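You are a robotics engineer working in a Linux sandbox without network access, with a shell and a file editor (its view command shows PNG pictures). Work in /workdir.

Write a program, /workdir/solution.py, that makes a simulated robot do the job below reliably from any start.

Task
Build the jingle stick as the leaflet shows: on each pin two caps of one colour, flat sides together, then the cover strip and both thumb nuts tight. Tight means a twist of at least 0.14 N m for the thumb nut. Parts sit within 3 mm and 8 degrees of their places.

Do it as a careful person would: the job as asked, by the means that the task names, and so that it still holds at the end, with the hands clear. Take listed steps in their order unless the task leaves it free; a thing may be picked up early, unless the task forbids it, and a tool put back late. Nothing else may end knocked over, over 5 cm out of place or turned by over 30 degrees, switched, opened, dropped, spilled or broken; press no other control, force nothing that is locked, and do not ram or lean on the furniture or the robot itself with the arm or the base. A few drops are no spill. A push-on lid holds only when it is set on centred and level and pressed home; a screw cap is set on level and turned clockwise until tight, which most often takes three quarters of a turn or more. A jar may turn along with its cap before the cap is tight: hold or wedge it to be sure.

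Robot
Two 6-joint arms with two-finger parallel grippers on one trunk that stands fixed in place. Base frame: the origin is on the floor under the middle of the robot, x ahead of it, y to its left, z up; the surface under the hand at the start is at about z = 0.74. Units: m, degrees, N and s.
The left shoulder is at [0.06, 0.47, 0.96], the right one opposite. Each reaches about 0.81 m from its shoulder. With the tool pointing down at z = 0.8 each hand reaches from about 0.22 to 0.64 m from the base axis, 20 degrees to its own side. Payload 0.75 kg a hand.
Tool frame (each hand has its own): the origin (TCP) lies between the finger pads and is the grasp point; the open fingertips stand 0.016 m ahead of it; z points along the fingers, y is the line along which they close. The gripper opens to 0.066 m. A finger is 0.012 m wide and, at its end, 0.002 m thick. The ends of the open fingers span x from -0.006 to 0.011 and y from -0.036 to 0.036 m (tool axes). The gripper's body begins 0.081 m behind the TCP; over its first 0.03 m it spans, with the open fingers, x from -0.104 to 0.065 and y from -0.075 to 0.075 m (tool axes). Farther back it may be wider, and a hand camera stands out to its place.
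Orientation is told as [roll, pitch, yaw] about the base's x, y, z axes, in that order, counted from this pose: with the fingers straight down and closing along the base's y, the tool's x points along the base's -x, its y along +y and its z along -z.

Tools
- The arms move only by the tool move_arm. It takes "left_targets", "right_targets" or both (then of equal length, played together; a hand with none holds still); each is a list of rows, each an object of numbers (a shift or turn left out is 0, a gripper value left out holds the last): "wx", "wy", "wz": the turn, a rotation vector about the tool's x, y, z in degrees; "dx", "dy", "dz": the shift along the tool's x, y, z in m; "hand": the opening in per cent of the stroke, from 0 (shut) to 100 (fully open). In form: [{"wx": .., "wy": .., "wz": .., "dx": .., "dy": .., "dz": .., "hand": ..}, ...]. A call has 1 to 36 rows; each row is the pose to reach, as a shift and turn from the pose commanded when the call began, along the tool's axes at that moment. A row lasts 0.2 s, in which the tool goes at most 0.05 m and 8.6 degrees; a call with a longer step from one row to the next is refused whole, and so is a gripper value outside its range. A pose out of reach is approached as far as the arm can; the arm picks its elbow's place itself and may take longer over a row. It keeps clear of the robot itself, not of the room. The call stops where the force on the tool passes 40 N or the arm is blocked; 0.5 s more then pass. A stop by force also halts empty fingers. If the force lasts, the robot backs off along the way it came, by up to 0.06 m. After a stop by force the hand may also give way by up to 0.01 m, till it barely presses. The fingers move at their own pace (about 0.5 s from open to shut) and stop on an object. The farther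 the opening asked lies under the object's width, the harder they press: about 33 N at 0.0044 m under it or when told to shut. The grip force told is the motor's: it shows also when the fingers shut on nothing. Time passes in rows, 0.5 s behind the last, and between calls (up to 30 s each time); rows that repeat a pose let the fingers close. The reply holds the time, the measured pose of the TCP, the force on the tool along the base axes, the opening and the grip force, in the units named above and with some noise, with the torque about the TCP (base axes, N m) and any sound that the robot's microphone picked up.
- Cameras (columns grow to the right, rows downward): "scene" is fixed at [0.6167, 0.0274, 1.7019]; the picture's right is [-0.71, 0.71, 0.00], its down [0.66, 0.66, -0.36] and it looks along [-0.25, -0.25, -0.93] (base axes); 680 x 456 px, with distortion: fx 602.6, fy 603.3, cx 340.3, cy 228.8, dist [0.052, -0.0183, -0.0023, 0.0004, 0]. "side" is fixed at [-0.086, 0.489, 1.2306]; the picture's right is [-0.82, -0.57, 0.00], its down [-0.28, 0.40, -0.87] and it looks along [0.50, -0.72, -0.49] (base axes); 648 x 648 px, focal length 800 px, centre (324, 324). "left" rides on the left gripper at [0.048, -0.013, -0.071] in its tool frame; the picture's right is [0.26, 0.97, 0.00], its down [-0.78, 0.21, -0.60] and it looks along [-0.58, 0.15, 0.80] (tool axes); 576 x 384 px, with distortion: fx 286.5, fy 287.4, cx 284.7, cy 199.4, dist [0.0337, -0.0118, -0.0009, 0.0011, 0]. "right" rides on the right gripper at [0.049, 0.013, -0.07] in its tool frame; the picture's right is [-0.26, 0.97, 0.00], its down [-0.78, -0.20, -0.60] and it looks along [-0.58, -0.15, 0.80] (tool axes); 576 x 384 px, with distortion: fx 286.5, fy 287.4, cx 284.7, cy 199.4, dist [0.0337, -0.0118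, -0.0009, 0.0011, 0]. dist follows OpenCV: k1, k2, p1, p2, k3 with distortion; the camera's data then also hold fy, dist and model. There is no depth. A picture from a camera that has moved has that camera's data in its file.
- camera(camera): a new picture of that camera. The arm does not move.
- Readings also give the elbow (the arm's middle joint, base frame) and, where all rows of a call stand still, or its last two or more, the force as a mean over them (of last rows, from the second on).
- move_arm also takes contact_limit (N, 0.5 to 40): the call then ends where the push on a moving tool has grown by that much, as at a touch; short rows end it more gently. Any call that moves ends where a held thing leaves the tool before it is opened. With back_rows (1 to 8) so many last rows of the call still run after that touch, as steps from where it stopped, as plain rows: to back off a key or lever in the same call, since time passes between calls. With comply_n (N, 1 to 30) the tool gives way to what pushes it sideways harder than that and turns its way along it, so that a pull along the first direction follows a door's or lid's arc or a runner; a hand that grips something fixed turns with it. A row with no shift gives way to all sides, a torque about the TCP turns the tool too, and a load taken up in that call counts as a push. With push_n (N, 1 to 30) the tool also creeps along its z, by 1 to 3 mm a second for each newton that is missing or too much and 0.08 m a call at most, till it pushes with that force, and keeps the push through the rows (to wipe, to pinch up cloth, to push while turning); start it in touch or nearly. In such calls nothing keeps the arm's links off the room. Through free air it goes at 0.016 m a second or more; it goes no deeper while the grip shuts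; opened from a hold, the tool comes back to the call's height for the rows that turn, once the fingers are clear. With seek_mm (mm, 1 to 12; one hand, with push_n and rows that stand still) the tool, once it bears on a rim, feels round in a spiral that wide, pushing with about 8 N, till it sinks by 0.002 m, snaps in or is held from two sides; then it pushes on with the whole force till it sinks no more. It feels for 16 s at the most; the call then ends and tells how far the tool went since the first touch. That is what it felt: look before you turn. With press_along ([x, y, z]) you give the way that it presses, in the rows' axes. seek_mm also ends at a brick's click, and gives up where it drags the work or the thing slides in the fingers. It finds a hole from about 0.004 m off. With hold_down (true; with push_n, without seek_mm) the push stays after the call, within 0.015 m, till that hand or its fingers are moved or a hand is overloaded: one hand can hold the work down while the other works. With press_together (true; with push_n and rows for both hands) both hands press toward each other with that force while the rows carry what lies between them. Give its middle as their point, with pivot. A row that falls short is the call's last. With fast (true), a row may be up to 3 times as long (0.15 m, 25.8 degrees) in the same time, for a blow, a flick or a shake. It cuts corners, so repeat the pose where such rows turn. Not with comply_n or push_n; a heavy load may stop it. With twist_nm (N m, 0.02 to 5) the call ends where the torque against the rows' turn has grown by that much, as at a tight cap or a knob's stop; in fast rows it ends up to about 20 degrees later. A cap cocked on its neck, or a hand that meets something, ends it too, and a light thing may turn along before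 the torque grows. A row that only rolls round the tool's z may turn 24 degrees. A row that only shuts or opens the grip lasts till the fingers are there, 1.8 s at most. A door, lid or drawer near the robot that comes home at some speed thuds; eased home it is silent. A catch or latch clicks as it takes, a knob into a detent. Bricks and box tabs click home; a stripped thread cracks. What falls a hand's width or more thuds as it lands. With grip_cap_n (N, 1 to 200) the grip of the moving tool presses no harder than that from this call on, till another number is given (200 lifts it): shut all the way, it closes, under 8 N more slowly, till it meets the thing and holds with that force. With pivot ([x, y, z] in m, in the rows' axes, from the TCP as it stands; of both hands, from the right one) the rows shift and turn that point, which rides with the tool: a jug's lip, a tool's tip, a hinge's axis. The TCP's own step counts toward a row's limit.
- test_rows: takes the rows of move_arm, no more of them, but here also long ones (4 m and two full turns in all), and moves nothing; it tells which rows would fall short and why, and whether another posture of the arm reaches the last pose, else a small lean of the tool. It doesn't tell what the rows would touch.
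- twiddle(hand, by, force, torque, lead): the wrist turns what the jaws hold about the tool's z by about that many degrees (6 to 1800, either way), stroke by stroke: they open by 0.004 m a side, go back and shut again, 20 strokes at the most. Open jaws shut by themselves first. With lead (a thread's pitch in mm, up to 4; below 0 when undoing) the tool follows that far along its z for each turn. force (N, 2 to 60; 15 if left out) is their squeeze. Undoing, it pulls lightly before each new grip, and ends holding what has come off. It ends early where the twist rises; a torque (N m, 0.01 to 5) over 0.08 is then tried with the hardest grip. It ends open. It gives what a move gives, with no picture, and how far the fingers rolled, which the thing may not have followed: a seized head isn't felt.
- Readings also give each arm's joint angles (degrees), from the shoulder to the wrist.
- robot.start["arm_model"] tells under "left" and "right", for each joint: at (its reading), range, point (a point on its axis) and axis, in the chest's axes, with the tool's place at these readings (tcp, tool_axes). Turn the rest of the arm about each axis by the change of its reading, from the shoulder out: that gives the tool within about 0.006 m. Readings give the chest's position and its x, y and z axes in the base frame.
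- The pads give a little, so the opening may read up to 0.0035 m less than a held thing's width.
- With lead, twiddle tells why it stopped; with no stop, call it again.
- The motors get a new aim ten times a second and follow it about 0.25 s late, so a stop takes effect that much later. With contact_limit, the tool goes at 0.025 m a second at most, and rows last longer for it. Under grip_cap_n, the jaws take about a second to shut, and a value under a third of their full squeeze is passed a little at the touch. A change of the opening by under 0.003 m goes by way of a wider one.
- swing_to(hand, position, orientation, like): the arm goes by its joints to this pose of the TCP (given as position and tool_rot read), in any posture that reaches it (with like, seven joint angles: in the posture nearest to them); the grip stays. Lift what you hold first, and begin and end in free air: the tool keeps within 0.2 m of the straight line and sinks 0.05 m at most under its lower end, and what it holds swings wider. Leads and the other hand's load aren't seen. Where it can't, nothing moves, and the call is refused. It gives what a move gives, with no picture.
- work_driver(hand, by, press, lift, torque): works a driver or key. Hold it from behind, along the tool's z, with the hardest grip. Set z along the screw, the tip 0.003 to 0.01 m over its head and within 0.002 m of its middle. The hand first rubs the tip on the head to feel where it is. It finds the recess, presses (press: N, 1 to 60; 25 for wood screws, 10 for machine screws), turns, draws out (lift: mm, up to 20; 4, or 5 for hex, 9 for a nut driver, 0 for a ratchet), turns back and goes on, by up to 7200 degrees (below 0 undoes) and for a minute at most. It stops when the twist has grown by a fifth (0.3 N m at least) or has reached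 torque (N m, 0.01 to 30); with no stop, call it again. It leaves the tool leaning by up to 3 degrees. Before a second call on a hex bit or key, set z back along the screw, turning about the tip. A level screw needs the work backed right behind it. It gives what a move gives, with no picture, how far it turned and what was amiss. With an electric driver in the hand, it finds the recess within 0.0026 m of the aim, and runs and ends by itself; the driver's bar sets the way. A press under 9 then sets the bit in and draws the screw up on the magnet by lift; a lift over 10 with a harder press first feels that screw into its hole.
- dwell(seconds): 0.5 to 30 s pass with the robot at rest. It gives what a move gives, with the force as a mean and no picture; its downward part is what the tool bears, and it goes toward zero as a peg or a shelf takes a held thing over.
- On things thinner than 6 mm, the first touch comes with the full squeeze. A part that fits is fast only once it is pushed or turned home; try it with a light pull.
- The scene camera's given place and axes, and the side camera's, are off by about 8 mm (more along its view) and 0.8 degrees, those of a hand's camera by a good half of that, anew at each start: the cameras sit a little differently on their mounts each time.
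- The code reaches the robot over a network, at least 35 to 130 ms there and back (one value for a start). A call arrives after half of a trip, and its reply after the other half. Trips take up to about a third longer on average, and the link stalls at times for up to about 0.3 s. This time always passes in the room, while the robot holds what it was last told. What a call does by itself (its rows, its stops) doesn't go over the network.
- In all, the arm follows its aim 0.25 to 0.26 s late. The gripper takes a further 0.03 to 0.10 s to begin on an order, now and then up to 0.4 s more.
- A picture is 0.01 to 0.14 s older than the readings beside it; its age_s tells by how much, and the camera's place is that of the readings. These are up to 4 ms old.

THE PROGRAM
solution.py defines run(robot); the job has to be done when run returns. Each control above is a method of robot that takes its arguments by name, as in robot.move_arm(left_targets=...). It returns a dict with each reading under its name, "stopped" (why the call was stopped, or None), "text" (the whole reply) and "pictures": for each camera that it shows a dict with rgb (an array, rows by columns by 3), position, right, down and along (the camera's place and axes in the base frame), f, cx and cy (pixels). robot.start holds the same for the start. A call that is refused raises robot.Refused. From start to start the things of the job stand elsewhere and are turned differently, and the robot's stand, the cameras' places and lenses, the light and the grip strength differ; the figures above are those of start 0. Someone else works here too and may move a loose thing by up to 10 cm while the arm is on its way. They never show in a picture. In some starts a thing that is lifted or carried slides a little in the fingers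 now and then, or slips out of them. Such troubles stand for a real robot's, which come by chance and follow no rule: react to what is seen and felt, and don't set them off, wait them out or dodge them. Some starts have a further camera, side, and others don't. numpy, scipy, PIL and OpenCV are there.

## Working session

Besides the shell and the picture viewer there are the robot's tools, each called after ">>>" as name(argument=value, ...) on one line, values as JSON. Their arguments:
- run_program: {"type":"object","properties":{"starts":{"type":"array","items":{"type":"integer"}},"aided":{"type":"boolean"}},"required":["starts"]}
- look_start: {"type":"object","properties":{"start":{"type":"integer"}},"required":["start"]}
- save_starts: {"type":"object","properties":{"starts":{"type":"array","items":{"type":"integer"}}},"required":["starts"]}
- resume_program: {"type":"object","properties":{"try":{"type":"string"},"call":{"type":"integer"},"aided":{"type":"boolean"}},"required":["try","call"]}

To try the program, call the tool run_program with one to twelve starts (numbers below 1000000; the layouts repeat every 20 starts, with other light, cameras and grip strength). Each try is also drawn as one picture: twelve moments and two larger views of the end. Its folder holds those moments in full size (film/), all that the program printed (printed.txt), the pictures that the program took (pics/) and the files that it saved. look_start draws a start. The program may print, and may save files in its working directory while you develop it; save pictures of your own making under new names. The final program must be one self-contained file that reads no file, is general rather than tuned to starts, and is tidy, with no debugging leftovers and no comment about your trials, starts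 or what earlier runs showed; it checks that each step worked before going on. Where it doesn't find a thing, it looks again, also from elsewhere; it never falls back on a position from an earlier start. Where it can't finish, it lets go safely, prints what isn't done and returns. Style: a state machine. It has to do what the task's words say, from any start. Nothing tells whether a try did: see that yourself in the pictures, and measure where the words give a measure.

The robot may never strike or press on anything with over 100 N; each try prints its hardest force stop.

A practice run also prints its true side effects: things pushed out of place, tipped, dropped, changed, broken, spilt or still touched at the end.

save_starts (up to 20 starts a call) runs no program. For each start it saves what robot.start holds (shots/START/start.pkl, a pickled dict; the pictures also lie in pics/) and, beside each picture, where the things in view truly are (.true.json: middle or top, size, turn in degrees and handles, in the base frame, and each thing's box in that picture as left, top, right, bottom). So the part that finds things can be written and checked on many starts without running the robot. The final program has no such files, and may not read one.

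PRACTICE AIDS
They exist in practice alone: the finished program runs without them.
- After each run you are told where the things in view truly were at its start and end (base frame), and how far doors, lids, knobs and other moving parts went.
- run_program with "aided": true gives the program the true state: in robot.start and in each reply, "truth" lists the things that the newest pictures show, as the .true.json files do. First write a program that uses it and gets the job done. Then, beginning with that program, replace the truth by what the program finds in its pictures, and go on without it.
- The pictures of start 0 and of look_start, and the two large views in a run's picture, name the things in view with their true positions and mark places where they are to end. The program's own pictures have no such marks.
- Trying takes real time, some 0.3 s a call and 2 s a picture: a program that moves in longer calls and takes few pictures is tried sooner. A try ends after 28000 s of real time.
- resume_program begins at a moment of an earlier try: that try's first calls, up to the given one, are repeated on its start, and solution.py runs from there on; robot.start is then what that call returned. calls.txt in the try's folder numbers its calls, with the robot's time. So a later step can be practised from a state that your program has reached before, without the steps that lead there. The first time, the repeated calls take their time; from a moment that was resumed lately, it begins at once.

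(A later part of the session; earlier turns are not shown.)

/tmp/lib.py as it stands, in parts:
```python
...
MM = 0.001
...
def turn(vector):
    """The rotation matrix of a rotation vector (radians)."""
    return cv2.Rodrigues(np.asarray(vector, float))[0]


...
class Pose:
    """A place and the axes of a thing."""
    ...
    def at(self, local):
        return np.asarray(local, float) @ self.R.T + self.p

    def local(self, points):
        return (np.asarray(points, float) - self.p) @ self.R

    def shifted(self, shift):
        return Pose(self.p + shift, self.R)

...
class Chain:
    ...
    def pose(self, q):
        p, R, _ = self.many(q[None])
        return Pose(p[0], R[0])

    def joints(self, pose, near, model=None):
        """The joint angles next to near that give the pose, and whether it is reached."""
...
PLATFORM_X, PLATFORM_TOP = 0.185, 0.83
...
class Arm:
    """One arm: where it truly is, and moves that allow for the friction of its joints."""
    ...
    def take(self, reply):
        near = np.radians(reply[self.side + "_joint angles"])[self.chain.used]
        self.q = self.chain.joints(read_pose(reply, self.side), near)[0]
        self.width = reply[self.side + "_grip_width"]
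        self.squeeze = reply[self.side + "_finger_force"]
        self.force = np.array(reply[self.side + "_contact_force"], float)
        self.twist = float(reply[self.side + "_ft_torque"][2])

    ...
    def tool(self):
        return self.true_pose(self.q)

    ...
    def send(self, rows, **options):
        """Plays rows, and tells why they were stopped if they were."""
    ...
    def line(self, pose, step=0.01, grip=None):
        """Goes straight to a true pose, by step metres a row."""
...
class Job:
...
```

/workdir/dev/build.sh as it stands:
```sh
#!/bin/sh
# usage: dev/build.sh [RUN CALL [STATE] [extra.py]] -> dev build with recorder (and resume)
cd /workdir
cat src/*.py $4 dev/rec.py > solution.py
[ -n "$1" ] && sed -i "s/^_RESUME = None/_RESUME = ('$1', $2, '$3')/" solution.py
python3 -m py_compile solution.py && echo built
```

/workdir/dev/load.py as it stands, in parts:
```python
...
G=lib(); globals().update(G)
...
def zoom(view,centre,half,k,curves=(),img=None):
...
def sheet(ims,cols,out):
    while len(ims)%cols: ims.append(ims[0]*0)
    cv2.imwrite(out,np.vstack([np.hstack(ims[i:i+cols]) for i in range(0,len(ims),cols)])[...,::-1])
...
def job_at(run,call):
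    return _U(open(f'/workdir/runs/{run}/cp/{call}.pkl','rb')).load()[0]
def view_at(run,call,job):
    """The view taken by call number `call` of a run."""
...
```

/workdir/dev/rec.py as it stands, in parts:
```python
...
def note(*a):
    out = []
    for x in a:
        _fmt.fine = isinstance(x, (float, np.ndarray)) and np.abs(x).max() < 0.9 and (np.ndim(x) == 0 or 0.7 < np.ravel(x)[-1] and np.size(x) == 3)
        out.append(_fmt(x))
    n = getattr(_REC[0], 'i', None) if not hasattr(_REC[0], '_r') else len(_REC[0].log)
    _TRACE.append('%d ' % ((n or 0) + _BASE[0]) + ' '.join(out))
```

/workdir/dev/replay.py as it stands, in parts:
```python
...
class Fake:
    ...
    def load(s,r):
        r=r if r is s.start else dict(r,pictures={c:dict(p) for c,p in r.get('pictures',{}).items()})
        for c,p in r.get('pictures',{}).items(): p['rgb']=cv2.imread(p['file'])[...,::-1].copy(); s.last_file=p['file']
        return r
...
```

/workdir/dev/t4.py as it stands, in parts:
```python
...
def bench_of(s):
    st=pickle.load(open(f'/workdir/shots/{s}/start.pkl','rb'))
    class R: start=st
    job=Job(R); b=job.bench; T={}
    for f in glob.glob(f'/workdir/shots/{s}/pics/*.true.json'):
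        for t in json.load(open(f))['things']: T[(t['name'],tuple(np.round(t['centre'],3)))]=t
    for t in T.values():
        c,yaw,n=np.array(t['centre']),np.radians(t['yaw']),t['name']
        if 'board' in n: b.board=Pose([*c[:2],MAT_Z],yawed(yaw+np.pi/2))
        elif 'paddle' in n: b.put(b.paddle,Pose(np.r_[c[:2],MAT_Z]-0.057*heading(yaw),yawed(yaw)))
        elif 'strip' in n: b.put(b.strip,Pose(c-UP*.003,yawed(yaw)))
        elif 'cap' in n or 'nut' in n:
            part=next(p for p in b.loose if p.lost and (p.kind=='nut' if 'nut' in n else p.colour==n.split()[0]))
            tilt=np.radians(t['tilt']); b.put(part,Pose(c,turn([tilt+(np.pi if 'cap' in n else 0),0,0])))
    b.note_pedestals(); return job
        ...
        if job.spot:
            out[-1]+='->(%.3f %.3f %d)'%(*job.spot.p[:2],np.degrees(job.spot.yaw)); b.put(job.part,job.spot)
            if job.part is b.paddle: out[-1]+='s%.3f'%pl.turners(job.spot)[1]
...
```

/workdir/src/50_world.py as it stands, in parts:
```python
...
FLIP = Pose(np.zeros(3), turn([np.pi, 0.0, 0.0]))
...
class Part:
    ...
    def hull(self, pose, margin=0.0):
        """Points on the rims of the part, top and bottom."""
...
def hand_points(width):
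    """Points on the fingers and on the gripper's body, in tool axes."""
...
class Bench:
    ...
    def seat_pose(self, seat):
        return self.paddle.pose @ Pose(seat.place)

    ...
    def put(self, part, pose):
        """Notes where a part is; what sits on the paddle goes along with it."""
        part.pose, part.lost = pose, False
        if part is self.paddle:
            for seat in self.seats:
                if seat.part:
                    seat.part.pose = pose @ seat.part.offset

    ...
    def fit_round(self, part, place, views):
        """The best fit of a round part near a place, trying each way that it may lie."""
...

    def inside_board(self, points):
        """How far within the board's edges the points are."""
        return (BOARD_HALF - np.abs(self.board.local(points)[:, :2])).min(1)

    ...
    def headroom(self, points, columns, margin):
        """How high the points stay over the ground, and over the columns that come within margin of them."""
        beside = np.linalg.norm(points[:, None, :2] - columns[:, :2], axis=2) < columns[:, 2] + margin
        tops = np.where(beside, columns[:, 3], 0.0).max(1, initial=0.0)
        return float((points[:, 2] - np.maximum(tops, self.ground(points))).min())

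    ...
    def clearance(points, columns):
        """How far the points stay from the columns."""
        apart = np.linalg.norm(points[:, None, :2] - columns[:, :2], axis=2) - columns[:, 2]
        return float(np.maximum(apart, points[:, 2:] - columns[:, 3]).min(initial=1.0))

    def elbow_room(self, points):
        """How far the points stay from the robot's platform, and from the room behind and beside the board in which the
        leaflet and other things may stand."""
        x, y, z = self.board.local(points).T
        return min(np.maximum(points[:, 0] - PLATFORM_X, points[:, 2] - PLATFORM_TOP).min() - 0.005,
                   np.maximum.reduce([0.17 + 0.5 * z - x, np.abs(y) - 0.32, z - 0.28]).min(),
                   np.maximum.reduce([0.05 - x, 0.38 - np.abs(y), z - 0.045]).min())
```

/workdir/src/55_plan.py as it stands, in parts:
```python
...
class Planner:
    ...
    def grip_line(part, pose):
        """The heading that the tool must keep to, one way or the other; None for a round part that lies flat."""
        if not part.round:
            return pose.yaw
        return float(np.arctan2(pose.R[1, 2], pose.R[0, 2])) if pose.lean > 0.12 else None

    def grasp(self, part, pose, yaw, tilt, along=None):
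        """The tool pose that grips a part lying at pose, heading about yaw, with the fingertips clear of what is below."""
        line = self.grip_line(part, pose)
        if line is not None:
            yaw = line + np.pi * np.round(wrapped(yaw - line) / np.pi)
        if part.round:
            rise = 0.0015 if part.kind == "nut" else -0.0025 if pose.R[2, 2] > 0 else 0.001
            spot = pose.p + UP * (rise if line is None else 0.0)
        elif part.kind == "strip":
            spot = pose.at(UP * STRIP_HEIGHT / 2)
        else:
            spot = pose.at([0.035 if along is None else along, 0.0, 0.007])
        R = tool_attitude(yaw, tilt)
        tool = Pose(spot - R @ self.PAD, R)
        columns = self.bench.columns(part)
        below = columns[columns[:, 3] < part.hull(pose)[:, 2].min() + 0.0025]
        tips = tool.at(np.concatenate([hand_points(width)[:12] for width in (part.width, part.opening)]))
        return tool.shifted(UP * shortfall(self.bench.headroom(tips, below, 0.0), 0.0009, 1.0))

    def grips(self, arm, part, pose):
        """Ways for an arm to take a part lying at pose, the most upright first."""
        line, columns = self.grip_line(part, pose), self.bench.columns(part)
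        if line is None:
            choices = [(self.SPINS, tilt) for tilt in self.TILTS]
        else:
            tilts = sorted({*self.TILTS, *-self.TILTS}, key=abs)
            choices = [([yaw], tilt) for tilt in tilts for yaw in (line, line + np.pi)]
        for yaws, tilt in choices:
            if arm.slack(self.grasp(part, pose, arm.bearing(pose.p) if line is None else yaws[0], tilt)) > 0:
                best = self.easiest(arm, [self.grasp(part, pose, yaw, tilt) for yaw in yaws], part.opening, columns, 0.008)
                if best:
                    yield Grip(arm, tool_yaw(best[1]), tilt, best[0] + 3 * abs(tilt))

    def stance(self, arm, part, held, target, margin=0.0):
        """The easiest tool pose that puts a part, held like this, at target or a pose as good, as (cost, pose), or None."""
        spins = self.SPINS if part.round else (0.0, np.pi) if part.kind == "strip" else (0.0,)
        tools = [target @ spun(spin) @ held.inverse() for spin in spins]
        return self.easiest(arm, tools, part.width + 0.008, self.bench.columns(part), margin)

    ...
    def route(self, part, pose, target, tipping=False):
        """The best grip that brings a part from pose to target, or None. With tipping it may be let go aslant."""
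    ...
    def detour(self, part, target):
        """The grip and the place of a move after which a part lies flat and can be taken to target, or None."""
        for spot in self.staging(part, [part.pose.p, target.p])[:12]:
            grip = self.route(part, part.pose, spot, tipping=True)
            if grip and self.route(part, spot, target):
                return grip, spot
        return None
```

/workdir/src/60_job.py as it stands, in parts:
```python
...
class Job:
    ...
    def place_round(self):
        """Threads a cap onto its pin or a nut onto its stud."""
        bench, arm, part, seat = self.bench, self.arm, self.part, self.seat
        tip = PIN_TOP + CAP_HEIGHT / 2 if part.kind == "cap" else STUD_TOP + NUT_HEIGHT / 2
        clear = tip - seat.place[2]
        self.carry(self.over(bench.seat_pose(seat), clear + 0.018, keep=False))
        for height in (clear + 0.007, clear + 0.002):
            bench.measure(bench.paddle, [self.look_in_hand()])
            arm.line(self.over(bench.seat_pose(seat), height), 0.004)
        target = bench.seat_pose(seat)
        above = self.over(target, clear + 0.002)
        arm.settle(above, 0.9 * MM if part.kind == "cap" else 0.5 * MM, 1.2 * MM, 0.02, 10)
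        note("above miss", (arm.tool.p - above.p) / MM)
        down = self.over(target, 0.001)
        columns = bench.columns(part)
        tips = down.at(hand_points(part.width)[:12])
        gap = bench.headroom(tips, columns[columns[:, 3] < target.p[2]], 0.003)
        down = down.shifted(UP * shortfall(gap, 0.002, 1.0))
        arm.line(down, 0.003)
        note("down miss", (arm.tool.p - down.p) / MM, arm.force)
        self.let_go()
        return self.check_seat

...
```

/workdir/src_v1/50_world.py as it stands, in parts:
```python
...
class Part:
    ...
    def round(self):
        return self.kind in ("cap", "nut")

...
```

```bash
cd /workdir; python3 - <<'E'
p='src/50_world.py'; s=open(p).read()
s=s.replace('''        """How far the points stay from the columns."""
        apart = np.linalg.norm(points[:, None, :2] - columns[:, :2], axis=2) - columns[:, 2]
        return float(np.maximum(apart, points[:, 2:] - columns[:, 3]).min(initial=1.0))
''','''        """How far the points stay from the columns and from the robot's platform."""
        apart = np.linalg.norm(points[:, None, :2] - columns[:, :2], axis=2) - columns[:, 2]
        platform = np.maximum(points[:, 0] - PLATFORM_X, points[:, 2] - PLATFORM_TOP).min() - 0.012
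        return float(np.maximum(apart, points[:, 2:] - columns[:, 3]).min(initial=platform))
''')
s=s.replace('''        """How far the points stay from the robot's platform, and from the room behind and beside the board in which the
        leaflet and other things may stand."""
        x, y, z = self.board.local(points).T
        return min(np.maximum(points[:, 0] - PLATFORM_X, points[:, 2] - PLATFORM_TOP).min() - 0.005,
                   np.maximum.reduce''','''        """How far the points stay from the room behind and beside the board in which the leaflet and other things stand."""
        x, y, z = self.board.local(points).T
        return min(np.maximum.reduce''')
s=s.replace('''    def inside_board(self''','''    def surroundings(self, part, pose):
        """The columns round a part that lies at pose: those no higher than its underside, and the others."""
        columns = self.columns(part)
        low = columns[:, 3] < part.hull(pose)[:, 2].min() + 0.0025
        return columns[low], columns[~low]

    def inside_board(self''')
open(p,'w').write(s)
p='src/55_plan.py'; s=open(p).read()
s=s.replace('''        columns = self.bench.columns(part)
        below = columns[columns[:, 3] < part.hull(pose)[:, 2].min() + 0.0025]
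''','''        below = self.bench.surroundings(part, pose)[0]
''')
s=s.replace("line, columns = self.grip_line(part, pose), self.bench.columns(part)","line, columns = self.grip_line(part, pose), self.bench.surroundings(part, pose)[1]")
s=s.replace("part.width + 0.008, self.bench.columns(part), margin)","part.width + 0.008, self.bench.surroundings(part, target)[1], margin)")
s=s.replace("if grip and self.route(part, spot, target):","if grip and self.route(part, spot if part.flat_up else spot @ FLIP, target):")
open(p,'w').write(s)
p='src/60_job.py'; s=open(p).read()
s=s.replace('''        columns = bench.columns(part)
        tips = down.at(hand_points(part.width)[:12])
        gap = bench.headroom(tips, columns[columns[:, 3] < target.p[2]], 0.003)
''','''        gap = bench.headroom(down.at(hand_points(part.width)[:12]), bench.surroundings(part, target)[0], 0.003)
''')
open(p,'w').write(s)
p='dev/t4.py'; s=open(p).read()
s=s.replace("t['yaw']","t.get('yaw',0)").replace("t['tilt']","t.get('tilt',0)").replace("b.put(job.part,job.spot)","b.put(job.part,job.spot if job.part.flat_up else job.spot@FLIP)")
open(p,'w').write(s)
E
cd dev; python3 t4.py 0 1 2 3 4 5 6 7 8 9 > /tmp/a.txt 2>&1 & python3 t4.py 10 11 12 13 14 15 16 17 18 19 > /tmp/b.txt 2>&1; wait; cat /tmp/a.txt /tmp/b.txt
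```

```text
0 lost [] slack -0.098 paddleR0/0.4->(0.270 -0.115 90)s0.077 bR0/0.5 bR0/0.0 yL22/2.3 gR0/0.0 rR0/0.0 yR0/0.0 gL8/0.9 rL0/0.0 stripR0/0.2 nutR0/0.0 nutL-34/8.4->(0.330 -0.015 0) nutR0/0.0 hold_paddle 4s
1 lost [] slack -0.033 paddleR0/0.3->(0.271 -0.112 -91)s0.078 bL0/0.0 bR0/0.0 yL8/1.1 gR0/0.0 rR0/0.0 yR0/0.0 gR22/2.3 rR16/1.8 stripR0/0.2 nutR0/0.0 nutR8/1.1 hold_paddle 2s
2 lost [] slack -0.121 paddleR0/0.5->(0.285 -0.113 89)s0.072 bR8/0.8 bR0/0.0 yL22/2.1 gR0/0.0 rR0/0.0 yR0/0.0 gL8/1.0 rL0/0.3 stripR0/0.2 nutR0/0.0 nutL16/1.4 hold_paddle 3s
3 lost [] slack 0.101 bL0/0.0 bR22/2.0 yL0/0.0 gR0/0.1 rR0/0.0 yR8/1.1 gL0/0.3 rL16/1.4 stripL0/0.2 nutL0/0.2 nutR0/0.0 hold_paddle 2s
4 lost [] slack -0.087 paddleR0/0.5->(0.455 -0.025 -90)s0.045 bL0/0.5 bR22/2.1 yR16/1.4 gR0/0.4 rR0/0.0 yR8/1.1 gR8/0.7 rR0/0.1 stripR8/1.3 nutL22/2.3 nutR0/0.3 hold_paddle 4s
5 lost [] slack -0.060 paddleR0/0.4->(0.326 -0.105 -90)s0.060 bL0/0.2 bR0/0.0 yL16/1.4 gR0/0.0 rR0/0.0 yR0/0.0 gL22/2.2 rR28/2.6 stripR0/0.3 nutR0/0.0 nutR22/2.1 hold_paddle 3s
6 lost [] slack -0.035 paddleL34/3.8->(0.500 0.005 -89)s0.024 bL8/0.7 bR34/3.3 yL16/1.5 gR16/1.7 rR8/0.9 yR28/2.5 gR22/2.0 rR16/1.6 stripR28/3.1 nutL0/0.1 nutR0/0.3 hold_paddle 4s
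7 lost [] slack -0.033 paddleR0/0.3->(0.262 -0.132 -92)s0.063 bL0/0.2 bR0/0.0 yL16/1.6 gR0/0.0 rR0/0.0 yR0/0.0 gR22/2.2 rR16/1.6 stripR0/0.2 nutR0/0.0 nutR16/1.7 hold_paddle 4s
8 lost [] slack 0.005 paddleR16/2.1->(0.435 -0.035 -90)s0.052 bL0/0.3 bR16/1.5 yL8/1.1 gR0/0.0 rR0/0.0 yR8/0.7 gL22/2.0 rL28/2.9 stripR0/0.5 nutL-8/1.7 nutR0/0.0 hold_paddle 3s
9 lost [] slack 0.076 bL0/0.0 bR22/2.3 yL0/0.3 gR8/0.7 rR0/0.0 yR16/1.4 gL16/1.4 rL22/2.0 stripL8/1.1 nutL0/0.8 nutR0/0.0 hold_paddle 2s
10 lost [] slack -0.031 paddleR16/1.9->(0.487 0.020 -99)s0.037 bL0/0.5 bR0/0.1->(0.286 0.007 0) bL0/0.6 yL8/1.1 gR22/2.0 rR8/0.7 yR28/2.6 gL16/1.8 rR16/1.4 stripR28/2.7 nutL22/2.3 nutR0/0.7 hold_paddle 5s
11 lost [] slack -0.025 paddleR0/0.4->(0.266 -0.133 -89)s0.063 bL0/0.2 bR0/0.0 yL16/1.6 gR0/0.0 rR0/0.0 yR0/0.0 gR22/2.2 rR16/1.8 stripR0/0.3 nutL0/0.0 nutR0/1.8 hold_paddle 3s
12 lost [] slack -0.015 paddleR0/0.4->(0.261 -0.132 -87)s0.066 bL0/0.2 bR0/0.0 yL16/1.5 gR0/0.0 rR0/0.1 yR0/0.0 gR22/2.2 rR16/1.7 stripR0/0.3 nutR0/0.0 nutR0/0.9 hold_paddle 4s
13 lost [] slack 0.100 bL0/0.0 bR22/2.0 yL0/0.0 gR0/0.1 rR0/0.0 yR8/1.0 gL0/0.3 rL16/1.4 stripL0/0.2 nutL0/1.5 nutR0/0.0 hold_paddle 3s
14 lost [] slack -0.076 paddleR0/0.4->(0.275 -0.129 -89)s0.063 bR0/0.0 bR0/0.0 yL16/1.6 gR0/0.0 rR0/0.0 yR0/0.0 gR8/0.9 rR8/0.7 stripR0/0.3 nutR0/0.0 nutL8/0.8->(0.292 0.051 0) nutR0/0.1 hold_paddle 3s
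15 lost [] slack 0.082 bL0/0.0 bR22/2.3 yL0/0.0 gR0/0.4 rR0/0.0 yR16/1.4 gL8/0.8 rL16/1.7 stripL8/0.9 nutL0/0.3 nutR0/0.0 hold_paddle 2s
16 lost [] slack -0.155 paddleR0/0.3->(0.285 -0.015 90)s0.159 bR8/0.8 bR0/0.0 yL0/0.0 gR0/0.0 rR0/0.1 yR0/0.0 gL0/0.0 rL0/0.2 stripR0/0.2 nutR0/0.0 nutR8/1.1 hold_paddle 2s
17 lost [] slack 0.046 bL8/0.7 bR0/0.0 yL16/1.4 gR0/0.0 rR0/0.0 yR0/0.0 gL22/2.4 rR22/2.2 stripR0/0.3 nutL0/0.1 nutR0/0.0 hold_paddle 3s
18 lost [] slack 0.098 bL0/0.0 bR16/1.8 yL0/0.0 gR0/0.0 rR0/0.0 yR8/0.9 gL8/0.7 rL16/1.6 stripL0/0.5 nutL0/0.0 nutR0/0.1 hold_paddle 2s
19 lost [] slack -0.027 paddleR0/0.3->(0.271 -0.128 -90)s0.065 bL0/0.2 bR0/0.0 yL16/1.5 gR0/0.0 rR0/0.0 yR0/0.0 gR22/2.4 rR16/1.9 stripR0/0.2 nutL0/0.0 nutR0/0.2 hold_paddle 3s
```

```bash
cd /workdir
dev/build.sh
```

```text
built
```

>>> run_program(starts=[1,13])

```text
start 1: the program ran to its end; ended at 404 s after 275 calls; force stops 0; side effects: none; picture: runs/016_start1/film.png
truly, at the start (base frame, m): jingle paddle middle [0.434, -0.201, 0.772], turned -91.0 degrees; blue jingle cap middle [0.354, 0.042, 0.76], turned 89.0 degrees; blue jingle cap middle [0.419, -0.474, 0.76], turned 89.0 degrees; yellow jingle cap middle [0.43, 0.111, 0.76], turned 89.0 degrees; yellow jingle cap middle [0.346, -0.348, 0.76], turned 89.0 degrees; green jingle cap middle [0.345, -0.413, 0.76], turned 89.0 degrees; green jingle cap middle [0.355, 0.112, 0.76], turned 89.0 degrees; red jingle cap middle [0.344, -0.478, 0.76], turned 89.0 degrees; red jingle cap middle [0.429, 0.041, 0.76], turned 89.0 degrees; cover strip middle [0.345, -0.143, 0.76], turned -91.0 degrees; thumb nut middle [0.507, -0.069, 0.754], turned 84.0 degrees; thumb nut middle [0.488, -0.318, 0.754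], turned -164.0 degrees; jingle stick project board middle [0.39, -0.174, 0.751], turned -91.0 degrees; jingle stick leaflet middle [0.712, -0.118, 0.873], turned -102.0 degrees; teal t-shirt middle [0.609, -0.678, 0.776], its own corners (two of the hem, then the upper outer ends) [[0.605, -0.599, 0.745], [0.613, -0.671, 0.745], [0.511, -0.727, 0.745], [0.686, -0.623, 0.745]], the middle of its top edge [0.586, -0.762, 0.749], 20% lying open; shirt basket middle [0.6, -0.675, 0.765], turned -180.0 degrees
truly, at the end (base frame, m): jingle paddle middle [0.278, -0.169, 0.772], turned -91.0 degrees; blue jingle cap middle [0.281, -0.048, 0.766], turned 87.0 degrees; blue jingle cap middle [0.282, -0.046, 0.772], turned 147.0 degrees; yellow jingle cap middle [0.43, 0.111, 0.76], turned 89.0 degrees; yellow jingle cap middle [0.346, -0.348, 0.76], turned 89.0 degrees; green jingle cap middle [0.345, -0.413, 0.76], turned 89.0 degrees; green jingle cap middle [0.355, 0.112, 0.76], turned 89.0 degrees; red jingle cap middle [0.344, -0.478, 0.76], turned 89.0 degrees; red jingle cap middle [0.429, 0.041, 0.76], turned 89.0 degrees; cover strip middle [0.345, -0.143, 0.76], turned -91.0 degrees; thumb nut middle [0.507, -0.069, 0.754], turned 84.0 degrees; thumb nut middle [0.488, -0.318, 0.754], turned -164.0 degrees; teal t-shirt middle [0.609, -0.678, 0.776], its own corners (two of the hem, then the upper outer ends) [[0.605, -0.599, 0.745], [0.613, -0.671, 0.745], [0.511, -0.727, 0.745], [0.686, -0.623, 0.745]], the middle of its top edge [0.586, -0.762, 0.749], 20% lying open; shirt basket middle [0.6, -0.675, 0.765], turned -180.0 degrees; jingle stick project board middle [0.39, -0.174, 0.751], turned -91.0 degrees
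check_seat: the blue cap is not where it was
search: the blue cap was not found
search: the blue cap was not found
search: the blue cap was not found
Not done: the upper blue cap is not in place; the lower yellow cap is not in place; the lower green cap is not in place; the lower red cap is not in place; the upper yellow cap is not in place; the upper green cap is not in place; the upper red cap is not in place; the cover strip is not in place; the thumb nut at the head is not in place; the thumb nut at the handle is not in place

start 13: the program ran to its end; ended at 375 s after 255 calls; force stops 0; side effects: none; picture: runs/016_start13/film.png
truly, at the start (base frame, m): jingle paddle middle [0.384, -0.04, 0.772], turned -91.0 degrees; blue jingle cap middle [0.305, 0.204, 0.76], turned 89.0 degrees; blue jingle cap middle [0.367, -0.313, 0.76], turned 89.0 degrees; yellow jingle cap middle [0.381, 0.272, 0.76], turned 89.0 degrees; yellow jingle cap middle [0.295, -0.186, 0.76], turned 89.0 degrees; green jingle cap middle [0.293, -0.251, 0.76], turned 89.0 degrees; green jingle cap middle [0.306, 0.274, 0.76], turned 89.0 degrees; red jingle cap middle [0.292, -0.316, 0.76], turned 89.0 degrees; red jingle cap middle [0.38, 0.202, 0.76], turned 89.0 degrees; cover strip middle [0.295, 0.019, 0.76], turned -91.0 degrees; thumb nut middle [0.565, 0.329, 0.745], turned -110.0 degrees; thumb nut middle [0.376, -0.254, 0.754], turned -33.0 degrees; jingle stick project board middle [0.339, -0.012, 0.751], turned -91.0 degrees; jingle stick leaflet middle [0.67, 0.0, 0.873], turned -81.0 degrees
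truly, at the end (base frame, m): jingle paddle middle [0.384, -0.04, 0.772], turned -91.0 degrees; blue jingle cap middle [0.388, 0.083, 0.766], turned 86.0 degrees; blue jingle cap middle [0.386, 0.083, 0.772], turned 147.0 degrees; yellow jingle cap middle [0.381, 0.272, 0.76], turned 89.0 degrees; yellow jingle cap middle [0.295, -0.186, 0.76], turned 89.0 degrees; green jingle cap middle [0.293, -0.251, 0.76], turned 89.0 degrees; green jingle cap middle [0.306, 0.274, 0.76], turned 89.0 degrees; red jingle cap middle [0.292, -0.316, 0.76], turned 89.0 degrees; red jingle cap middle [0.38, 0.202, 0.76], turned 89.0 degrees; cover strip middle [0.295, 0.019, 0.76], turned -91.0 degrees; thumb nut middle [0.565, 0.329, 0.745], turned -110.0 degrees; thumb nut middle [0.376, -0.254, 0.754], turned -33.0 degrees; teal t-shirt middle [0.56, -0.528, 0.776], its own corners (two of the hem, then the upper outer ends) [[0.555, -0.449, 0.745], [0.563, -0.521, 0.745], [0.461, -0.577, 0.745], [0.636, -0.473, 0.745]], the middle of its top edge [0.536, -0.612, 0.749], 20% lying open; shirt basket middle [0.55, -0.524, 0.765], turned -180.0 degrees
check_seat: the blue cap is not where it was
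search: the blue cap was not found
search: the blue cap was not found
search: the blue cap was not found
Not done: the upper blue cap is not in place; the lower yellow cap is not in place; the lower green cap is not in place; the lower red cap is not in place; the upper yellow cap is not in place; the upper green cap is not in place; the upper red cap is not in place; the cover strip is not in place; the thumb nut at the head is not in place; the thumb nut at the handle is not in place
```

```bash
cd /workdir; cut -c1-240 runs/016_start1/trace.txt | head -75
```

```text
0 == survey None None
51 calibration {'left': (65, 0.29), 'right': (93, 0.24)}
51 found paddle [0.4365 -0.1447 0.7494] [-0.00 0.00 1] -91.1 0.91
51 found blue cap [0.3553 0.0416 0.7601] [-0.00 0.00 1] 0.0000 0.98
51 found blue cap [0.4202 -0.4741 0.7597] [-0.00 0.00 -1] -180 0.98
51 found yellow cap [0.4316 0.1100 0.7601] [0.00 0.00 1] -0.0000 1
51 found yellow cap [0.3477 -0.3482 0.7598] [-0.00 0.00 -1] 180 1
51 found green cap [0.3569 0.1112 0.7600] [-0.00 0.00 -1] 180 1
51 found green cap [0.3465 -0.4131 0.7602] [0.00 0.00 1] 0.0000 0.99
51 found red cap [0.3450 -0.4782 0.7599] [-0.00 0.00 1] -0.0000 1
51 found red cap [0.4303 0.0400 0.7594] [0.00 -0.00 -1] -180 0.99
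51 found strip [0.3466 -0.1429 0.7566] [-0.00 0.00 1] -91.1 0.94
51 found nut [0.4898 -0.3179 0.7525] [-0.00 0.00 1] -0.0000 1
51 found nut [0.5081 -0.0693 0.7529] [-0.00 0.00 1] -0.0000 0.95
51 == choose None None
51 == pick paddle None
52 grip right 88.9 0 0.3385 [0.2785 -0.1123 0.7490]
54 measure paddle [0.4365 -0.1442 0.7493] moved [0.02 0.51 -0.11] -0.0368 lean 0.0497 [119 6 8 20 20 19 20] [124 6 8 20 20 20 20] [0.04 0.17]
56 measure paddle [0.4364 -0.1443 0.7495] moved [-0.15 -0.12 0.21] 0.0082 lean 0.1168 [102 0 0 19 20 18 20] [107 0 0 20 20 20 20] [0.03 0.06]
59 grasp miss [0.80 0.42 0.32] [-4.10 -3.10 1.20]
60 width 0.0413 33.1
62 in hand [-33.6 0.56 18.7] slid [-0.02 0.56 0.37] [-1.90 -0.24 -0.17] [91 0 0 18 20 18 18] [95 0 0 20 20 20 20] 0.0413 33.2
62 == set_down paddle None
64 in hand [-33.5 0.63 18.7] slid [0.06 0.07 -0.03] [-0.28 0.06 0.01] [91 0 0 19 20 18 18] [95 0 0 20 20 20 20] 0.0413 33.2
70 == search paddle None
72 found paddle [0.2815 -0.1117 0.7496] [0.00 0.00 1.00] -91.1 0.97
72 == choose paddle None
72 == fetch paddle the lower blue cap
72 == pick blue cap the lower blue cap
73 grip left -60.0 0 0.0046 None
75 measure blue cap [0.3550 0.0417 0.7598] moved [-0.36 0.13 -0.31] 0 lean 0.2853 [65 20] [65 20] [0.81 0.88]
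77 measure blue cap [0.3551 0.0415 0.7597] moved [0.15 -0.14 -0.08] 0 lean 0.5276 [65 20] [65 20] [0.30 0.31]
80 grasp miss [-0.11 -0.30 0.31] [-1.70 2 -1.60]
81 width 0.0312 33.1
83 in hand [3.27 0.10 9.04] slid [-1.59 0.10 -2.04] [0.85 -0.53 0.01] [49 20] [58 20] 0.0312 33.1
83 == place_round blue cap the lower blue cap
85 in hand [3.38 0.07 8.88] slid [0.11 -0.03 -0.16] [-0.44 0.17 -0.00] [45 20] [58 20] 0.0312 32.8
85 measure paddle [0.2807 -0.1122 0.7488] moved [-0.79 -0.50 -0.83] 0.0862 lean 0.0199 [41 0 0 10 0 0 0] [42 0 0 11 0 0 0] [0.11 0.06]
87 in hand [3.38 0.07 8.86] slid [-0.00 -0.01 -0.02] [-0.11 -0.04 0.01] [44 20] [58 20] 0.0312 33
87 measure paddle [0.2804 -0.1122 0.7490] moved [-0.30 -0.00 0.28] -0.0409 lean 0.0576 [42 0 0 0 3 0 0] [43 0 0 0 4 0 0] [0.12 0.07]
95 above miss [0.14 -0.03 -0.51]
96 down miss [0.23 -2.20 3.40] [0.10 -1.10 2]
98 == check_seat blue cap the lower blue cap
101 measure blue cap [0.2819 -0.0483 0.7649] moved [0.28 -2.08 -0.09] 0 lean 0.5898 [65 13] [65 20] [0.17 0.21]
101 measure paddle [0.2805 -0.1128 0.7489] moved [0.14 -0.51 -0.13] 0.0390 lean 0.2003 [80 25 1 19 19 20] [85 25 8 20 20 20] [0.03 0.06]
101 seated [1.57 0.22 0.04] 0
101 == choose blue cap the lower blue cap
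101 == fetch blue cap the upper blue cap
101 == pick blue cap the upper blue cap
102 grip right 0 0 0.0011 None
104 measure blue cap [0.4203 -0.4743 0.7583] moved [0.11 -0.16 -1.39] 0 lean 1.75 [65 20] [65 20] [1.32 0.26]
106 measure blue cap [0.4198 -0.4743 0.7594] moved [-0.57 0.05 1.04] 0 lean 1.33 [63 20] [63 20] [0.38 0.10]
109 grasp miss [-0.01 0.14 0.09] [-0.10 -0.10 1.30]
110 width 0.0312 32.8
112 in hand [1.64 -0.29 14.6] slid [-1.07 -0.29 2.39] [-0.61 -1.42 -0.01] [50 20] [57 20] 0.0312 32.9
112 == place_round blue cap the upper blue cap
114 in hand [1.97 -0.26 13.8] slid [0.32 0.03 -0.81] [-1.13 4.40 0.02] [41 20] [57 20] 0.0312 33.2
114 measure paddle [0.2809 -0.1126 0.7491] moved [0.35 0.16 0.20] -0.0799 lean 0.1076 [47 0 0 19 0 0] [47 0 0 20 0 0] [0.13 0.06]
116 in hand [1.80 -0.25 14.3] slid [-0.17 0.01 0.50] [0.74 -2.16 -0.02] [39 20] [57 20] 0.0312 32.5
116 measure paddle [0.2808 -0.1126 0.7492] moved [-0.07 0.03 0.09] 0.0611 lean 0.1677 [45 0 0 19 0 0] [45 0 0 20 0 0] [0.15 0.05]
118 above miss [0.0260 0.2671 0.7572]
119 down miss [1.47 0.75 0.06] [0 0.40 1.90]
121 == check_seat blue cap the upper blue cap
124 measure blue cap [0.2820 -0.0480 0.7722] moved [0.02 -1.37 0.98] 0 lean 13.4 [63 0] [63 20] [0.29 0.31]
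124 SETBACK the blue cap is not where it was
124 == recover blue cap the upper blue cap
124 == choose blue cap the upper blue cap
124 == fetch blue cap the upper blue cap
124 == search blue cap the upper blue cap
174 SETBACK the blue cap was not found
174 == recover blue cap the upper blue cap
174 == choose blue cap the upper blue cap
174 == fetch blue cap the upper blue cap
174 == search blue cap the upper blue cap
224 SETBACK the blue cap was not found
```

```bash
cd /workdir/dev; cat > /tmp/a.py <<'E'
import sys; sys.path.insert(0,'/workdir/dev')
from load import *
G['note']=lambda *a:print(*a)
ims=[]
for run,cp,calls in (('016_start1',98,(99,101)),('016_start1',121,(122,124))):
    job=job_at(run,cp); b=job.bench
    for c in calls:
        v=view_at(run,c,job); p=b.seat_pose(job.seat).p
        F=b.fit_round(job.part,p,[v])
        ims.append(zoom(v,p,0.03,330,[F.pose.at(F.sightings[-1]['points'])]))
for c in (85,87,114,116):
    job=job_at('016_start1',83); v=view_at('016_start1',c,job); ims.append(cv2.resize(v.raw[:,96:480],(330,330)))
sheet(ims,4,'/workdir/v/a.png')
E
python3 /tmp/a.py
```

```text
(no output)
```

View /workdir/v/a.png

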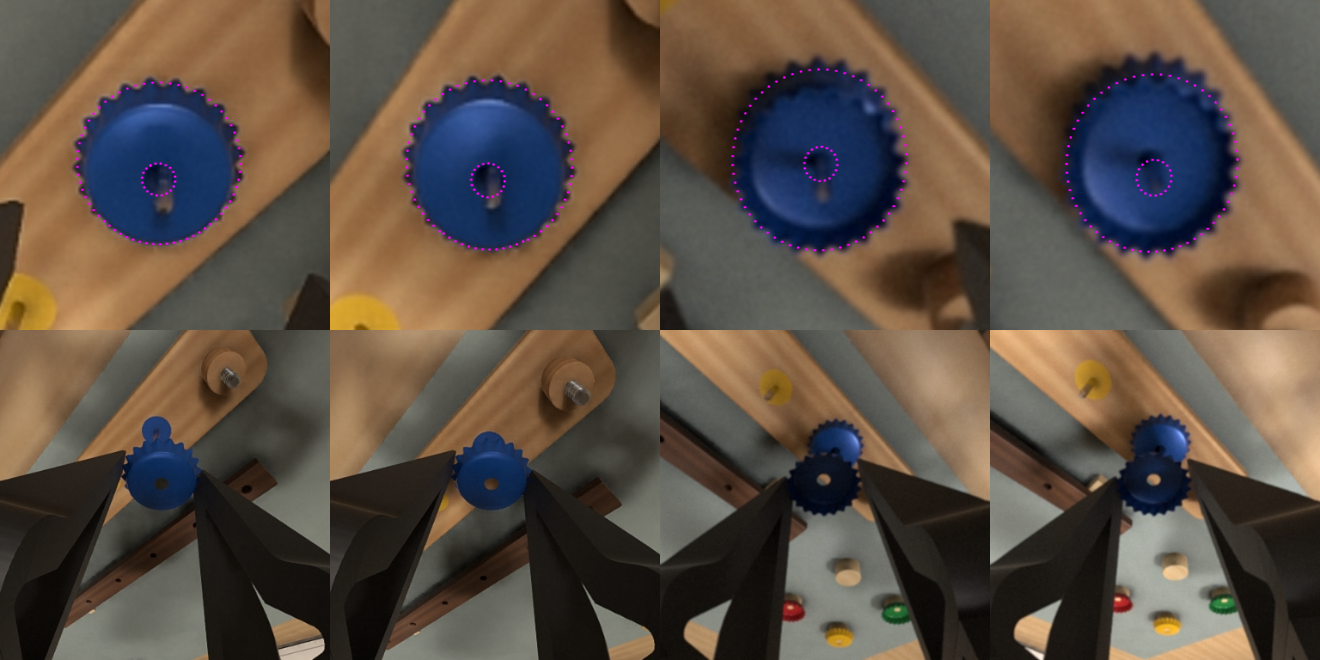

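```bash
cd /workdir/dev; cat > calls.py <<'E'
import sys,pickle,numpy as np
run=sys.argv[1]; a,b=int(sys.argv[2]),int(sys.argv[3])
st,log=pickle.load(open(f'/workdir/runs/{run}/log.pkl','rb')); base=eval(open(f'/workdir/runs/{run}/resume.txt').read()); base=base[1] if base else 0
for i,(n,k,r) in enumerate(log):
    c=i+1+base
    if a<=c<=b:
        side=next((s for s in('left','right') if s+'_targets' in k),None)
        if not side or 'refused' in r: print(c,n,k if not side else '',r.get('refused','')); continue
        rows=k[side+'_targets']; l=rows[-1]
        print(c,side,len(rows),'last',np.round([l.get(x,0)*1e3 for x in('dx','dy','dz')],1),np.round([l.get(x,0) for x in('wx','wy','wz')],1),l.get('hand') and round(l['hand']),'t',r['time'],'p',np.round(np.array(r[side+'_position'])*1e3,1),'F',r[side+'_contact_force'],'w',r[side+'_grip_width'],r[side+'_finger_force'],r['stopped'] or '')
E
python3 calls.py 016_start1 76 98
```

```text
76 left 5 last [-32.3   2.3  35. ] [ 1.2 -0.8 -0.8] None t 133.7 p [354.7  40.7 791.7] F [-4.3, 6.7, 1.2] w 0.0491 0.0 
77 camera {'camera': 'left'} 
78 left 2 last [-0.5  1.  10.8] [ 0.1  0.1 -0. ] None t 134.8 p [355.8  40.6 781.3] F [-4.9, 6.1, 2.2] w 0.0491 0.1 
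79 left 4 last [ 5.1  0.1 15.7] [ 0.   0.8 -0.1] None t 136.2 p [355.4  41.6 768.3] F [-2.1, 1.0, 1.7] w 0.0491 0.1 
80 left 1 last [ -8.7  -2.9 -14.4] [ 0.  -2.   0.3] None t 137.0 p [355.5  40.7 768.7] F [-1.7, 2.0, -1.6] w 0.0491 0.1 
81 left 1 last [0. 0. 0.] [0. 0. 0.] 0.0 t 138.5 p [356.8  38.9 770.8] F [-1.4, 2.3, 0.3] w 0.0312 33.1 
82 left 5 last [ -0.3  -0.1 -30.1] [0.  0.4 0. ] None t 140.1 p [354.9  41.5 794.1] F [0.0, -0.5, -4.4] w 0.0312 33.1 
83 camera {'camera': 'left'} 
84 left 5 last [ -25.5 -108.9   -4.9] [-1.   1.1  1.2] None t 141.9 p [285.6 -46.6 819.3] F [0.0, 2.0, 0.9] w 0.0312 32.8 
85 camera {'camera': 'left'} 
86 left 5 last [ 0.9 -3.8 16.3] [ 0.8  0.5 -0.1] None t 143.7 p [284.2 -47.3 800.6] F [-1.9, 4.3, 0.8] w 0.0312 33.0 
87 camera {'camera': 'left'} 
88 left 1 last [ 0.3 -1.3  2.5] [ 0.2 -0.2 -0. ] None t 144.6 p [283.7 -49.9 799.8] F [0.3, -1.5, 1.8] w 0.0312 33.0 
89 left 1 last [ -1.4   0.8 -10.2] [-0.3 -0.9 -0.4] None t 145.4 p [284.4 -48.4 799.4] F [1.5, -2.7, -0.8] w 0.0312 32.4 
90 left 1 last [ 1.5 -1.9  1. ] [ 0.5  0.2 -0.1] None t 146.2 p [282.3 -46.9 796.1] F [5.2, -9.2, -1.2] w 0.0312 32.3 
91 left 1 last [-2.4  0.4 -4.2] [-0.3 -0.4  0.5] None t 147.0 p [282.4 -45.2 795.6] F [0.7, -0.7, -2.6] w 0.0312 32.7 
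92 left 1 last [-2.8 -1.9 -2.1] [ 0.5 -0.7  0.2] None t 147.8 p [281.9 -48.4 798.4] F [-1.5, 0.4, -2.6] w 0.0312 33.2 
93 left 1 last [3.  1.9 3.4] [-0.5  0.4  0.2] None t 148.6 p [283.6 -49.1 797.5] F [3.9, -9.5, -2.0] w 0.0312 32.8 
94 left 1 last [ 2.8 -0.2 -0.2] [0.1 0.7 0.1] None t 149.4 p [281.8 -45.4 796.3] F [2.7, -5.4, -2.6] w 0.0312 33.3 
95 left 1 last [-6.7  1.2 -4.7] [ 0.4 -1.4 -0.2] None t 150.2 p [282.8 -47.7 797.4] F [0.3, 1.6, -2.7] w 0.0312 33.1 
96 left 6 last [ 8.2  1.7 34.2] [-0.3  2.1 -0. ] None t 151.9 p [282.9 -49.9 783.5] F [0.1, -1.1, 2.0] w 0.0312 32.9 
97 left 1 last [0. 0. 0.] [0. 0. 0.] 60 t 152.9 p [282.9 -49.7 781.9] F [1.3, -2.0, 1.8] w 0.0394 0.0 
98 left 8 last [ -5.6  -1.5 -61.5] [ 0.4 -2.   0. ] None t 155.2 p [281.8 -47.6 822. ] F [0.8, 0.0, -3.7] w 0.0394 0.0 
```

```bash
cd /workdir/dev; cat job_noise.py; python3 - <<'E'
import pickle,numpy as np
np.set_printoptions(precision=2,suppress=True,linewidth=200)
st,log=pickle.load(open('/workdir/runs/016_start1/log.pkl','rb'))
import sys; sys.path.insert(0,'/workdir/dev')
from load import *
class R: start=st
arm=Arm(R,'left'); 
aim=arm.q.copy()
for i,(n,k,r) in enumerate(log[:100]):
    if 'left_targets' in k:
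        l=k['left_targets'][-1]; P=arm.chain.pose(aim)@Pose([l.get(x,0) for x in('dx','dy','dz')],turn(np.radians([l.get(x,0) for x in('wx','wy','wz')])))
        q0=arm.q.copy(); arm.take(r); a0=aim
        aim=arm.chain.joints(P,aim if len(k['left_targets'])<7 else arm.q)[0]
        if i>=72: print(i+1,'t %.1f'%r['time'],'daim',np.degrees(aim-a0),'dq',np.degrees(arm.q-q0),'aim-q',np.degrees(aim-arm.q), 'q',np.degrees(arm.q[:3]))
E
```

```text
def run(robot):
    a = Arm(robot, 'right')
    pose = Pose([0.40, -0.2, 0.85], tool_attitude(0.6))
    a.travel(pose, 0.9)
    z = Pose(np.zeros(3))
    def go(tag, rows, **k):
        p = a.tool; q = a.q.copy()
        a.send(rows, **k)
        note(tag, 1000 * p.local(a.tool.p), np.degrees(a.q - q))
    R = lambda **k: dict(k)
    for k in range(3): go('null', [R(dx=0.0)])
    go('pre', [R(dx=0.004 * (i + 1), dy=0.004 * (i + 1), dz=-0.004 * (i + 1)) for i in range(5)])
    for k in range(3): go('null', [R(dx=0.0)])
    for k in range(10): go('1row 0.5mm', [R(dx=0.0005, dy=0.0005, dz=-0.0005)])
    for k in range(10): go('1row 0.1mm', [R(dx=0.0001, dy=0.0001, dz=-0.0001)])
    for k in range(6): go('1row 0.01mm', [R(dx=0.00001)])
    for k in range(8): go('5row 1mm', [R(dx=0.0002 * (i + 1), dy=0.0002 * (i + 1), dz=-0.0002 * (i + 1)) for i in range(5)])
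    for k in range(8): go('hold 1mm', [R(dx=0.001, dy=0.001, dz=-0.001)] * 4)
    for k in range(2):
        p = a.tool; a.take(robot.dwell(seconds=3)); note('dwell', 1000 * p.local(a.tool.p))
    for k in range(8):
        rows = [R(dx=0.008 * np.cos(t) * (1 - t / 13), dy=0.008 * np.sin(t) * (1 - t / 13), dz=0.008 * np.sin(t + 1) * (1 - t / 13)) for t in np.linspace(0, 13, 16)]
        go('dither', rows)Traceback (most recent call last):
  File "<stdin>", line 7, in <module>
  File "/tmp/lib.py", line 442, in __init__
    self.cast = mat_colour(picture["rgb"])
                           ~~~~~~~^^^^^^^
KeyError: 'rgb'
```

```bash
cd /workdir/dev; cat > jointlog.py <<'E'
import sys; sys.path.insert(0,'/workdir/dev')
from load import *
def jointlog(run,side):
    """per move call: time, rows, aim (true commanded joints), q"""
    f=Fake('/workdir/runs/'+run); arm=Arm(f,side); aim=arm.q.copy(); out=[]
    for i,(n,k,r) in enumerate(f.log):
        if n!='camera' and 'refused' not in r:
            rows=k.get(side+'_targets'); start=arm.chain.pose(aim); path=[]
            for l in rows or []:
                P=start@Pose([l.get(x,0) for x in('dx','dy','dz')],turn(np.radians([l.get(x,0) for x in('wx','wy','wz')])))
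                aim=arm.chain.joints(P,aim)[0]; path.append(aim)
            arm.take(r); out.append(dict(call=i+1,t=r['time'],rows=len(rows or []),aim=aim,q=arm.q.copy(),path=path,stopped=r['stopped'],F=arm.force,tq=np.array(r[side+'_ft_torque'])))
            if r['stopped'] and rows: aim=arm.q.copy()
    return arm,out
if __name__=='__main__':
    arm,L=jointlog(sys.argv[1],sys.argv[2]); a,b=map(int,sys.argv[3:5])
    for p,e in zip(L,L[1:]):
        if a<=e['call']<=b: print(e['call'],e['rows'],'t %.1f'%e['t'],'daim',np.degrees(e['aim']-p['aim'])[:5],'dq',np.degrees(e['q']-p['q'])[:5],'aim-q',np.degrees(e['aim']-e['q'])[:5])
E
python3 jointlog.py 016_start1 left 73 104
```

```text
73 0 t 127.5 daim [0. 0. 0. 0. 0.] dq [-0.   -0.05 -0.01 -0.    0.06] aim-q [ 0.7  -0.3  -0.62 -1.42  0.39]
74 19 t 131.9 daim [ 62.41  49.66 -32.44  -0.87 -16.21] dq [ 63.23  49.07 -33.95  -2.24 -15.14] aim-q [-0.12  0.29  0.88 -0.05 -0.68]
76 5 t 133.7 daim [-0.81  8.68 -8.98  1.28 -0.54] dq [-0.48  8.66 -7.79  1.   -1.1 ] aim-q [-0.45  0.3  -0.31  0.23 -0.11]
78 2 t 134.8 daim [-0.16  1.25 -0.12  0.15 -1.02] dq [-0.13  1.24 -0.19  0.11 -0.95] aim-q [-0.47  0.31 -0.24  0.27 -0.19]
79 4 t 136.2 daim [-0.02  1.27  0.92  0.06 -1.36] dq [-0.07  1.29  0.27  0.12 -1.36] aim-q [-0.43  0.29  0.41  0.21 -0.19]
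80 1 t 137.0 daim [ 0.3  -1.15 -0.84 -0.   -0.  ] dq [-0.03  0.04 -0.17  0.23  0.03] aim-q [-0.1  -0.9  -0.26 -0.02 -0.21]
81 1 t 138.5 daim [0. 0. 0. 0. 0.] dq [-0.    0.06 -0.58 -0.    0.32] aim-q [-0.1  -0.96  0.32 -0.02 -0.53]
82 5 t 140.1 daim [-0.   -2.76 -1.06  0.    4.18] dq [ 0.01 -2.37 -0.34  0.    3.62] aim-q [-0.1  -1.35 -0.39 -0.02  0.03]
84 5 t 141.9 daim [ 11.45   9.01 -18.61  -1.    10.83] dq [ 11.28   6.9  -18.59  -0.99  10.72] aim-q [ 0.06  0.76 -0.42 -0.02  0.14]
86 5 t 143.7 daim [ 0.08  1.6   0.11  0.88 -1.32] dq [ 0.01  2.08 -0.35  0.44 -1.09] aim-q [ 0.13  0.28  0.04  0.41 -0.09]
88 1 t 144.6 daim [ 0.06  0.    0.49  0.23 -0.69] dq [ 0.01  0.1  -0.05  0.41 -0.64] aim-q [ 0.17  0.18  0.58  0.23 -0.14]
89 1 t 145.4 daim [ 0.05 -1.29  0.5  -0.5  -0.07] dq [ 0.03  0.01  0.06 -0.47  0.22] aim-q [ 0.19 -1.12  1.02  0.2  -0.43]
90 1 t 146.2 daim [ 0.03 -0.12  0.45  0.56 -0.25] dq [-0.03 -0.02  0.71  0.49 -0.37] aim-q [ 0.25 -1.22  0.76  0.27 -0.31]
91 1 t 147.0 daim [ 0.05 -0.09 -0.66 -0.42  0.38] dq [ 0.04 -0.02  0.13 -0.35  0.26] aim-q [ 0.26 -1.3  -0.03  0.19 -0.19]
92 1 t 147.8 daim [ 0.02 -0.08 -0.26  0.34 -0.46] dq [ 0.03  0.04 -0.64  0.43  0.11] aim-q [ 0.25 -1.41  0.35  0.1  -0.76]
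93 1 t 148.6 daim [ 0.   -0.11  0.9  -0.39 -0.28] dq [ 0.01  0.02  0.13 -0.41 -0.59] aim-q [ 0.24 -1.55  1.12  0.12 -0.46]
94 1 t 149.4 daim [ 0.   -0.13  0.21  0.23  0.58] dq [ 0.03 -0.14  0.52 -0.02  0.54] aim-q [ 0.22 -1.53  0.82  0.37 -0.42]
95 1 t 150.2 daim [-0.3  -0.02 -0.89  0.14 -0.54] dq [ 0.01  0.01 -0.24 -0.02 -0.38] aim-q [-0.09 -1.56  0.16  0.53 -0.58]
96 6 t 151.9 daim [-0.04  2.94  1.09  0.14 -1.93] dq [-0.03  1.32  0.17  0.33 -1.96] aim-q [-0.09  0.06  1.09  0.33 -0.55]
97 1 t 152.9 daim [0. 0. 0. 0. 0.] dq [-0.    0.01  0.31 -0.02 -0.42] aim-q [-0.09  0.05  0.78  0.35 -0.14]
98 8 t 155.2 daim [-0.   -5.08 -2.27 -0.    5.3 ] dq [ 0.01 -3.33 -1.45  0.01  5.39] aim-q [-0.11 -1.71 -0.04  0.34 -0.22]
100 2 t 156.3 daim [-0.48 -0.78 -2.83 -0.22  3.44] dq [-0.33 -0.82 -2.79  0.04  3.31] aim-q [-0.26 -1.66 -0.07  0.09 -0.09]
102 23 t 162.1 daim [-72.53 -63.58  64.49  -0.11  -0.06] dq [-73.33 -64.81  64.67   1.34  -0.61] aim-q [ 0.53 -0.43 -0.25 -1.37  0.45]
103 0 t 164.3 daim [0. 0. 0. 0. 0.] dq [ 0.01 -0.01  0.09 -0.    0.03] aim-q [ 0.52 -0.41 -0.34 -1.37  0.43]
```

```bash
cd /workdir; cat > dev/x_creep.py <<'E'


def _x(self):
    arm = self.arms[0]
    rng = np.random.default_rng(0)
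    base = Pose(arm.tool.p + [0, 0, 0.02], arm.tool.R)
    arm.line(base)
    for k in range(14):
        step = rng.normal(size=3) * (0.002 if k < 10 else 0.008)
        goal = base.shifted(step)
        a0, q0 = arm.aim.copy(), arm.q.copy()
        arm.line(goal, 0.004)
        note('move', k, 'daim', np.degrees(arm.aim - a0), 'dq', np.degrees(arm.q - q0), 'miss', (arm.tool.p - goal.p) / MM)
        for j in range(4):
            q0 = arm.q.copy()
            arm.send([{'dx': 0.0}])
            note('    dq', np.degrees(arm.q - q0), 'miss', (arm.tool.p - goal.p) / MM)
    return None
Job.x = _x
E
dev/build.sh 016_start1 98 x dev/x_creep.py
```

```text
built
```

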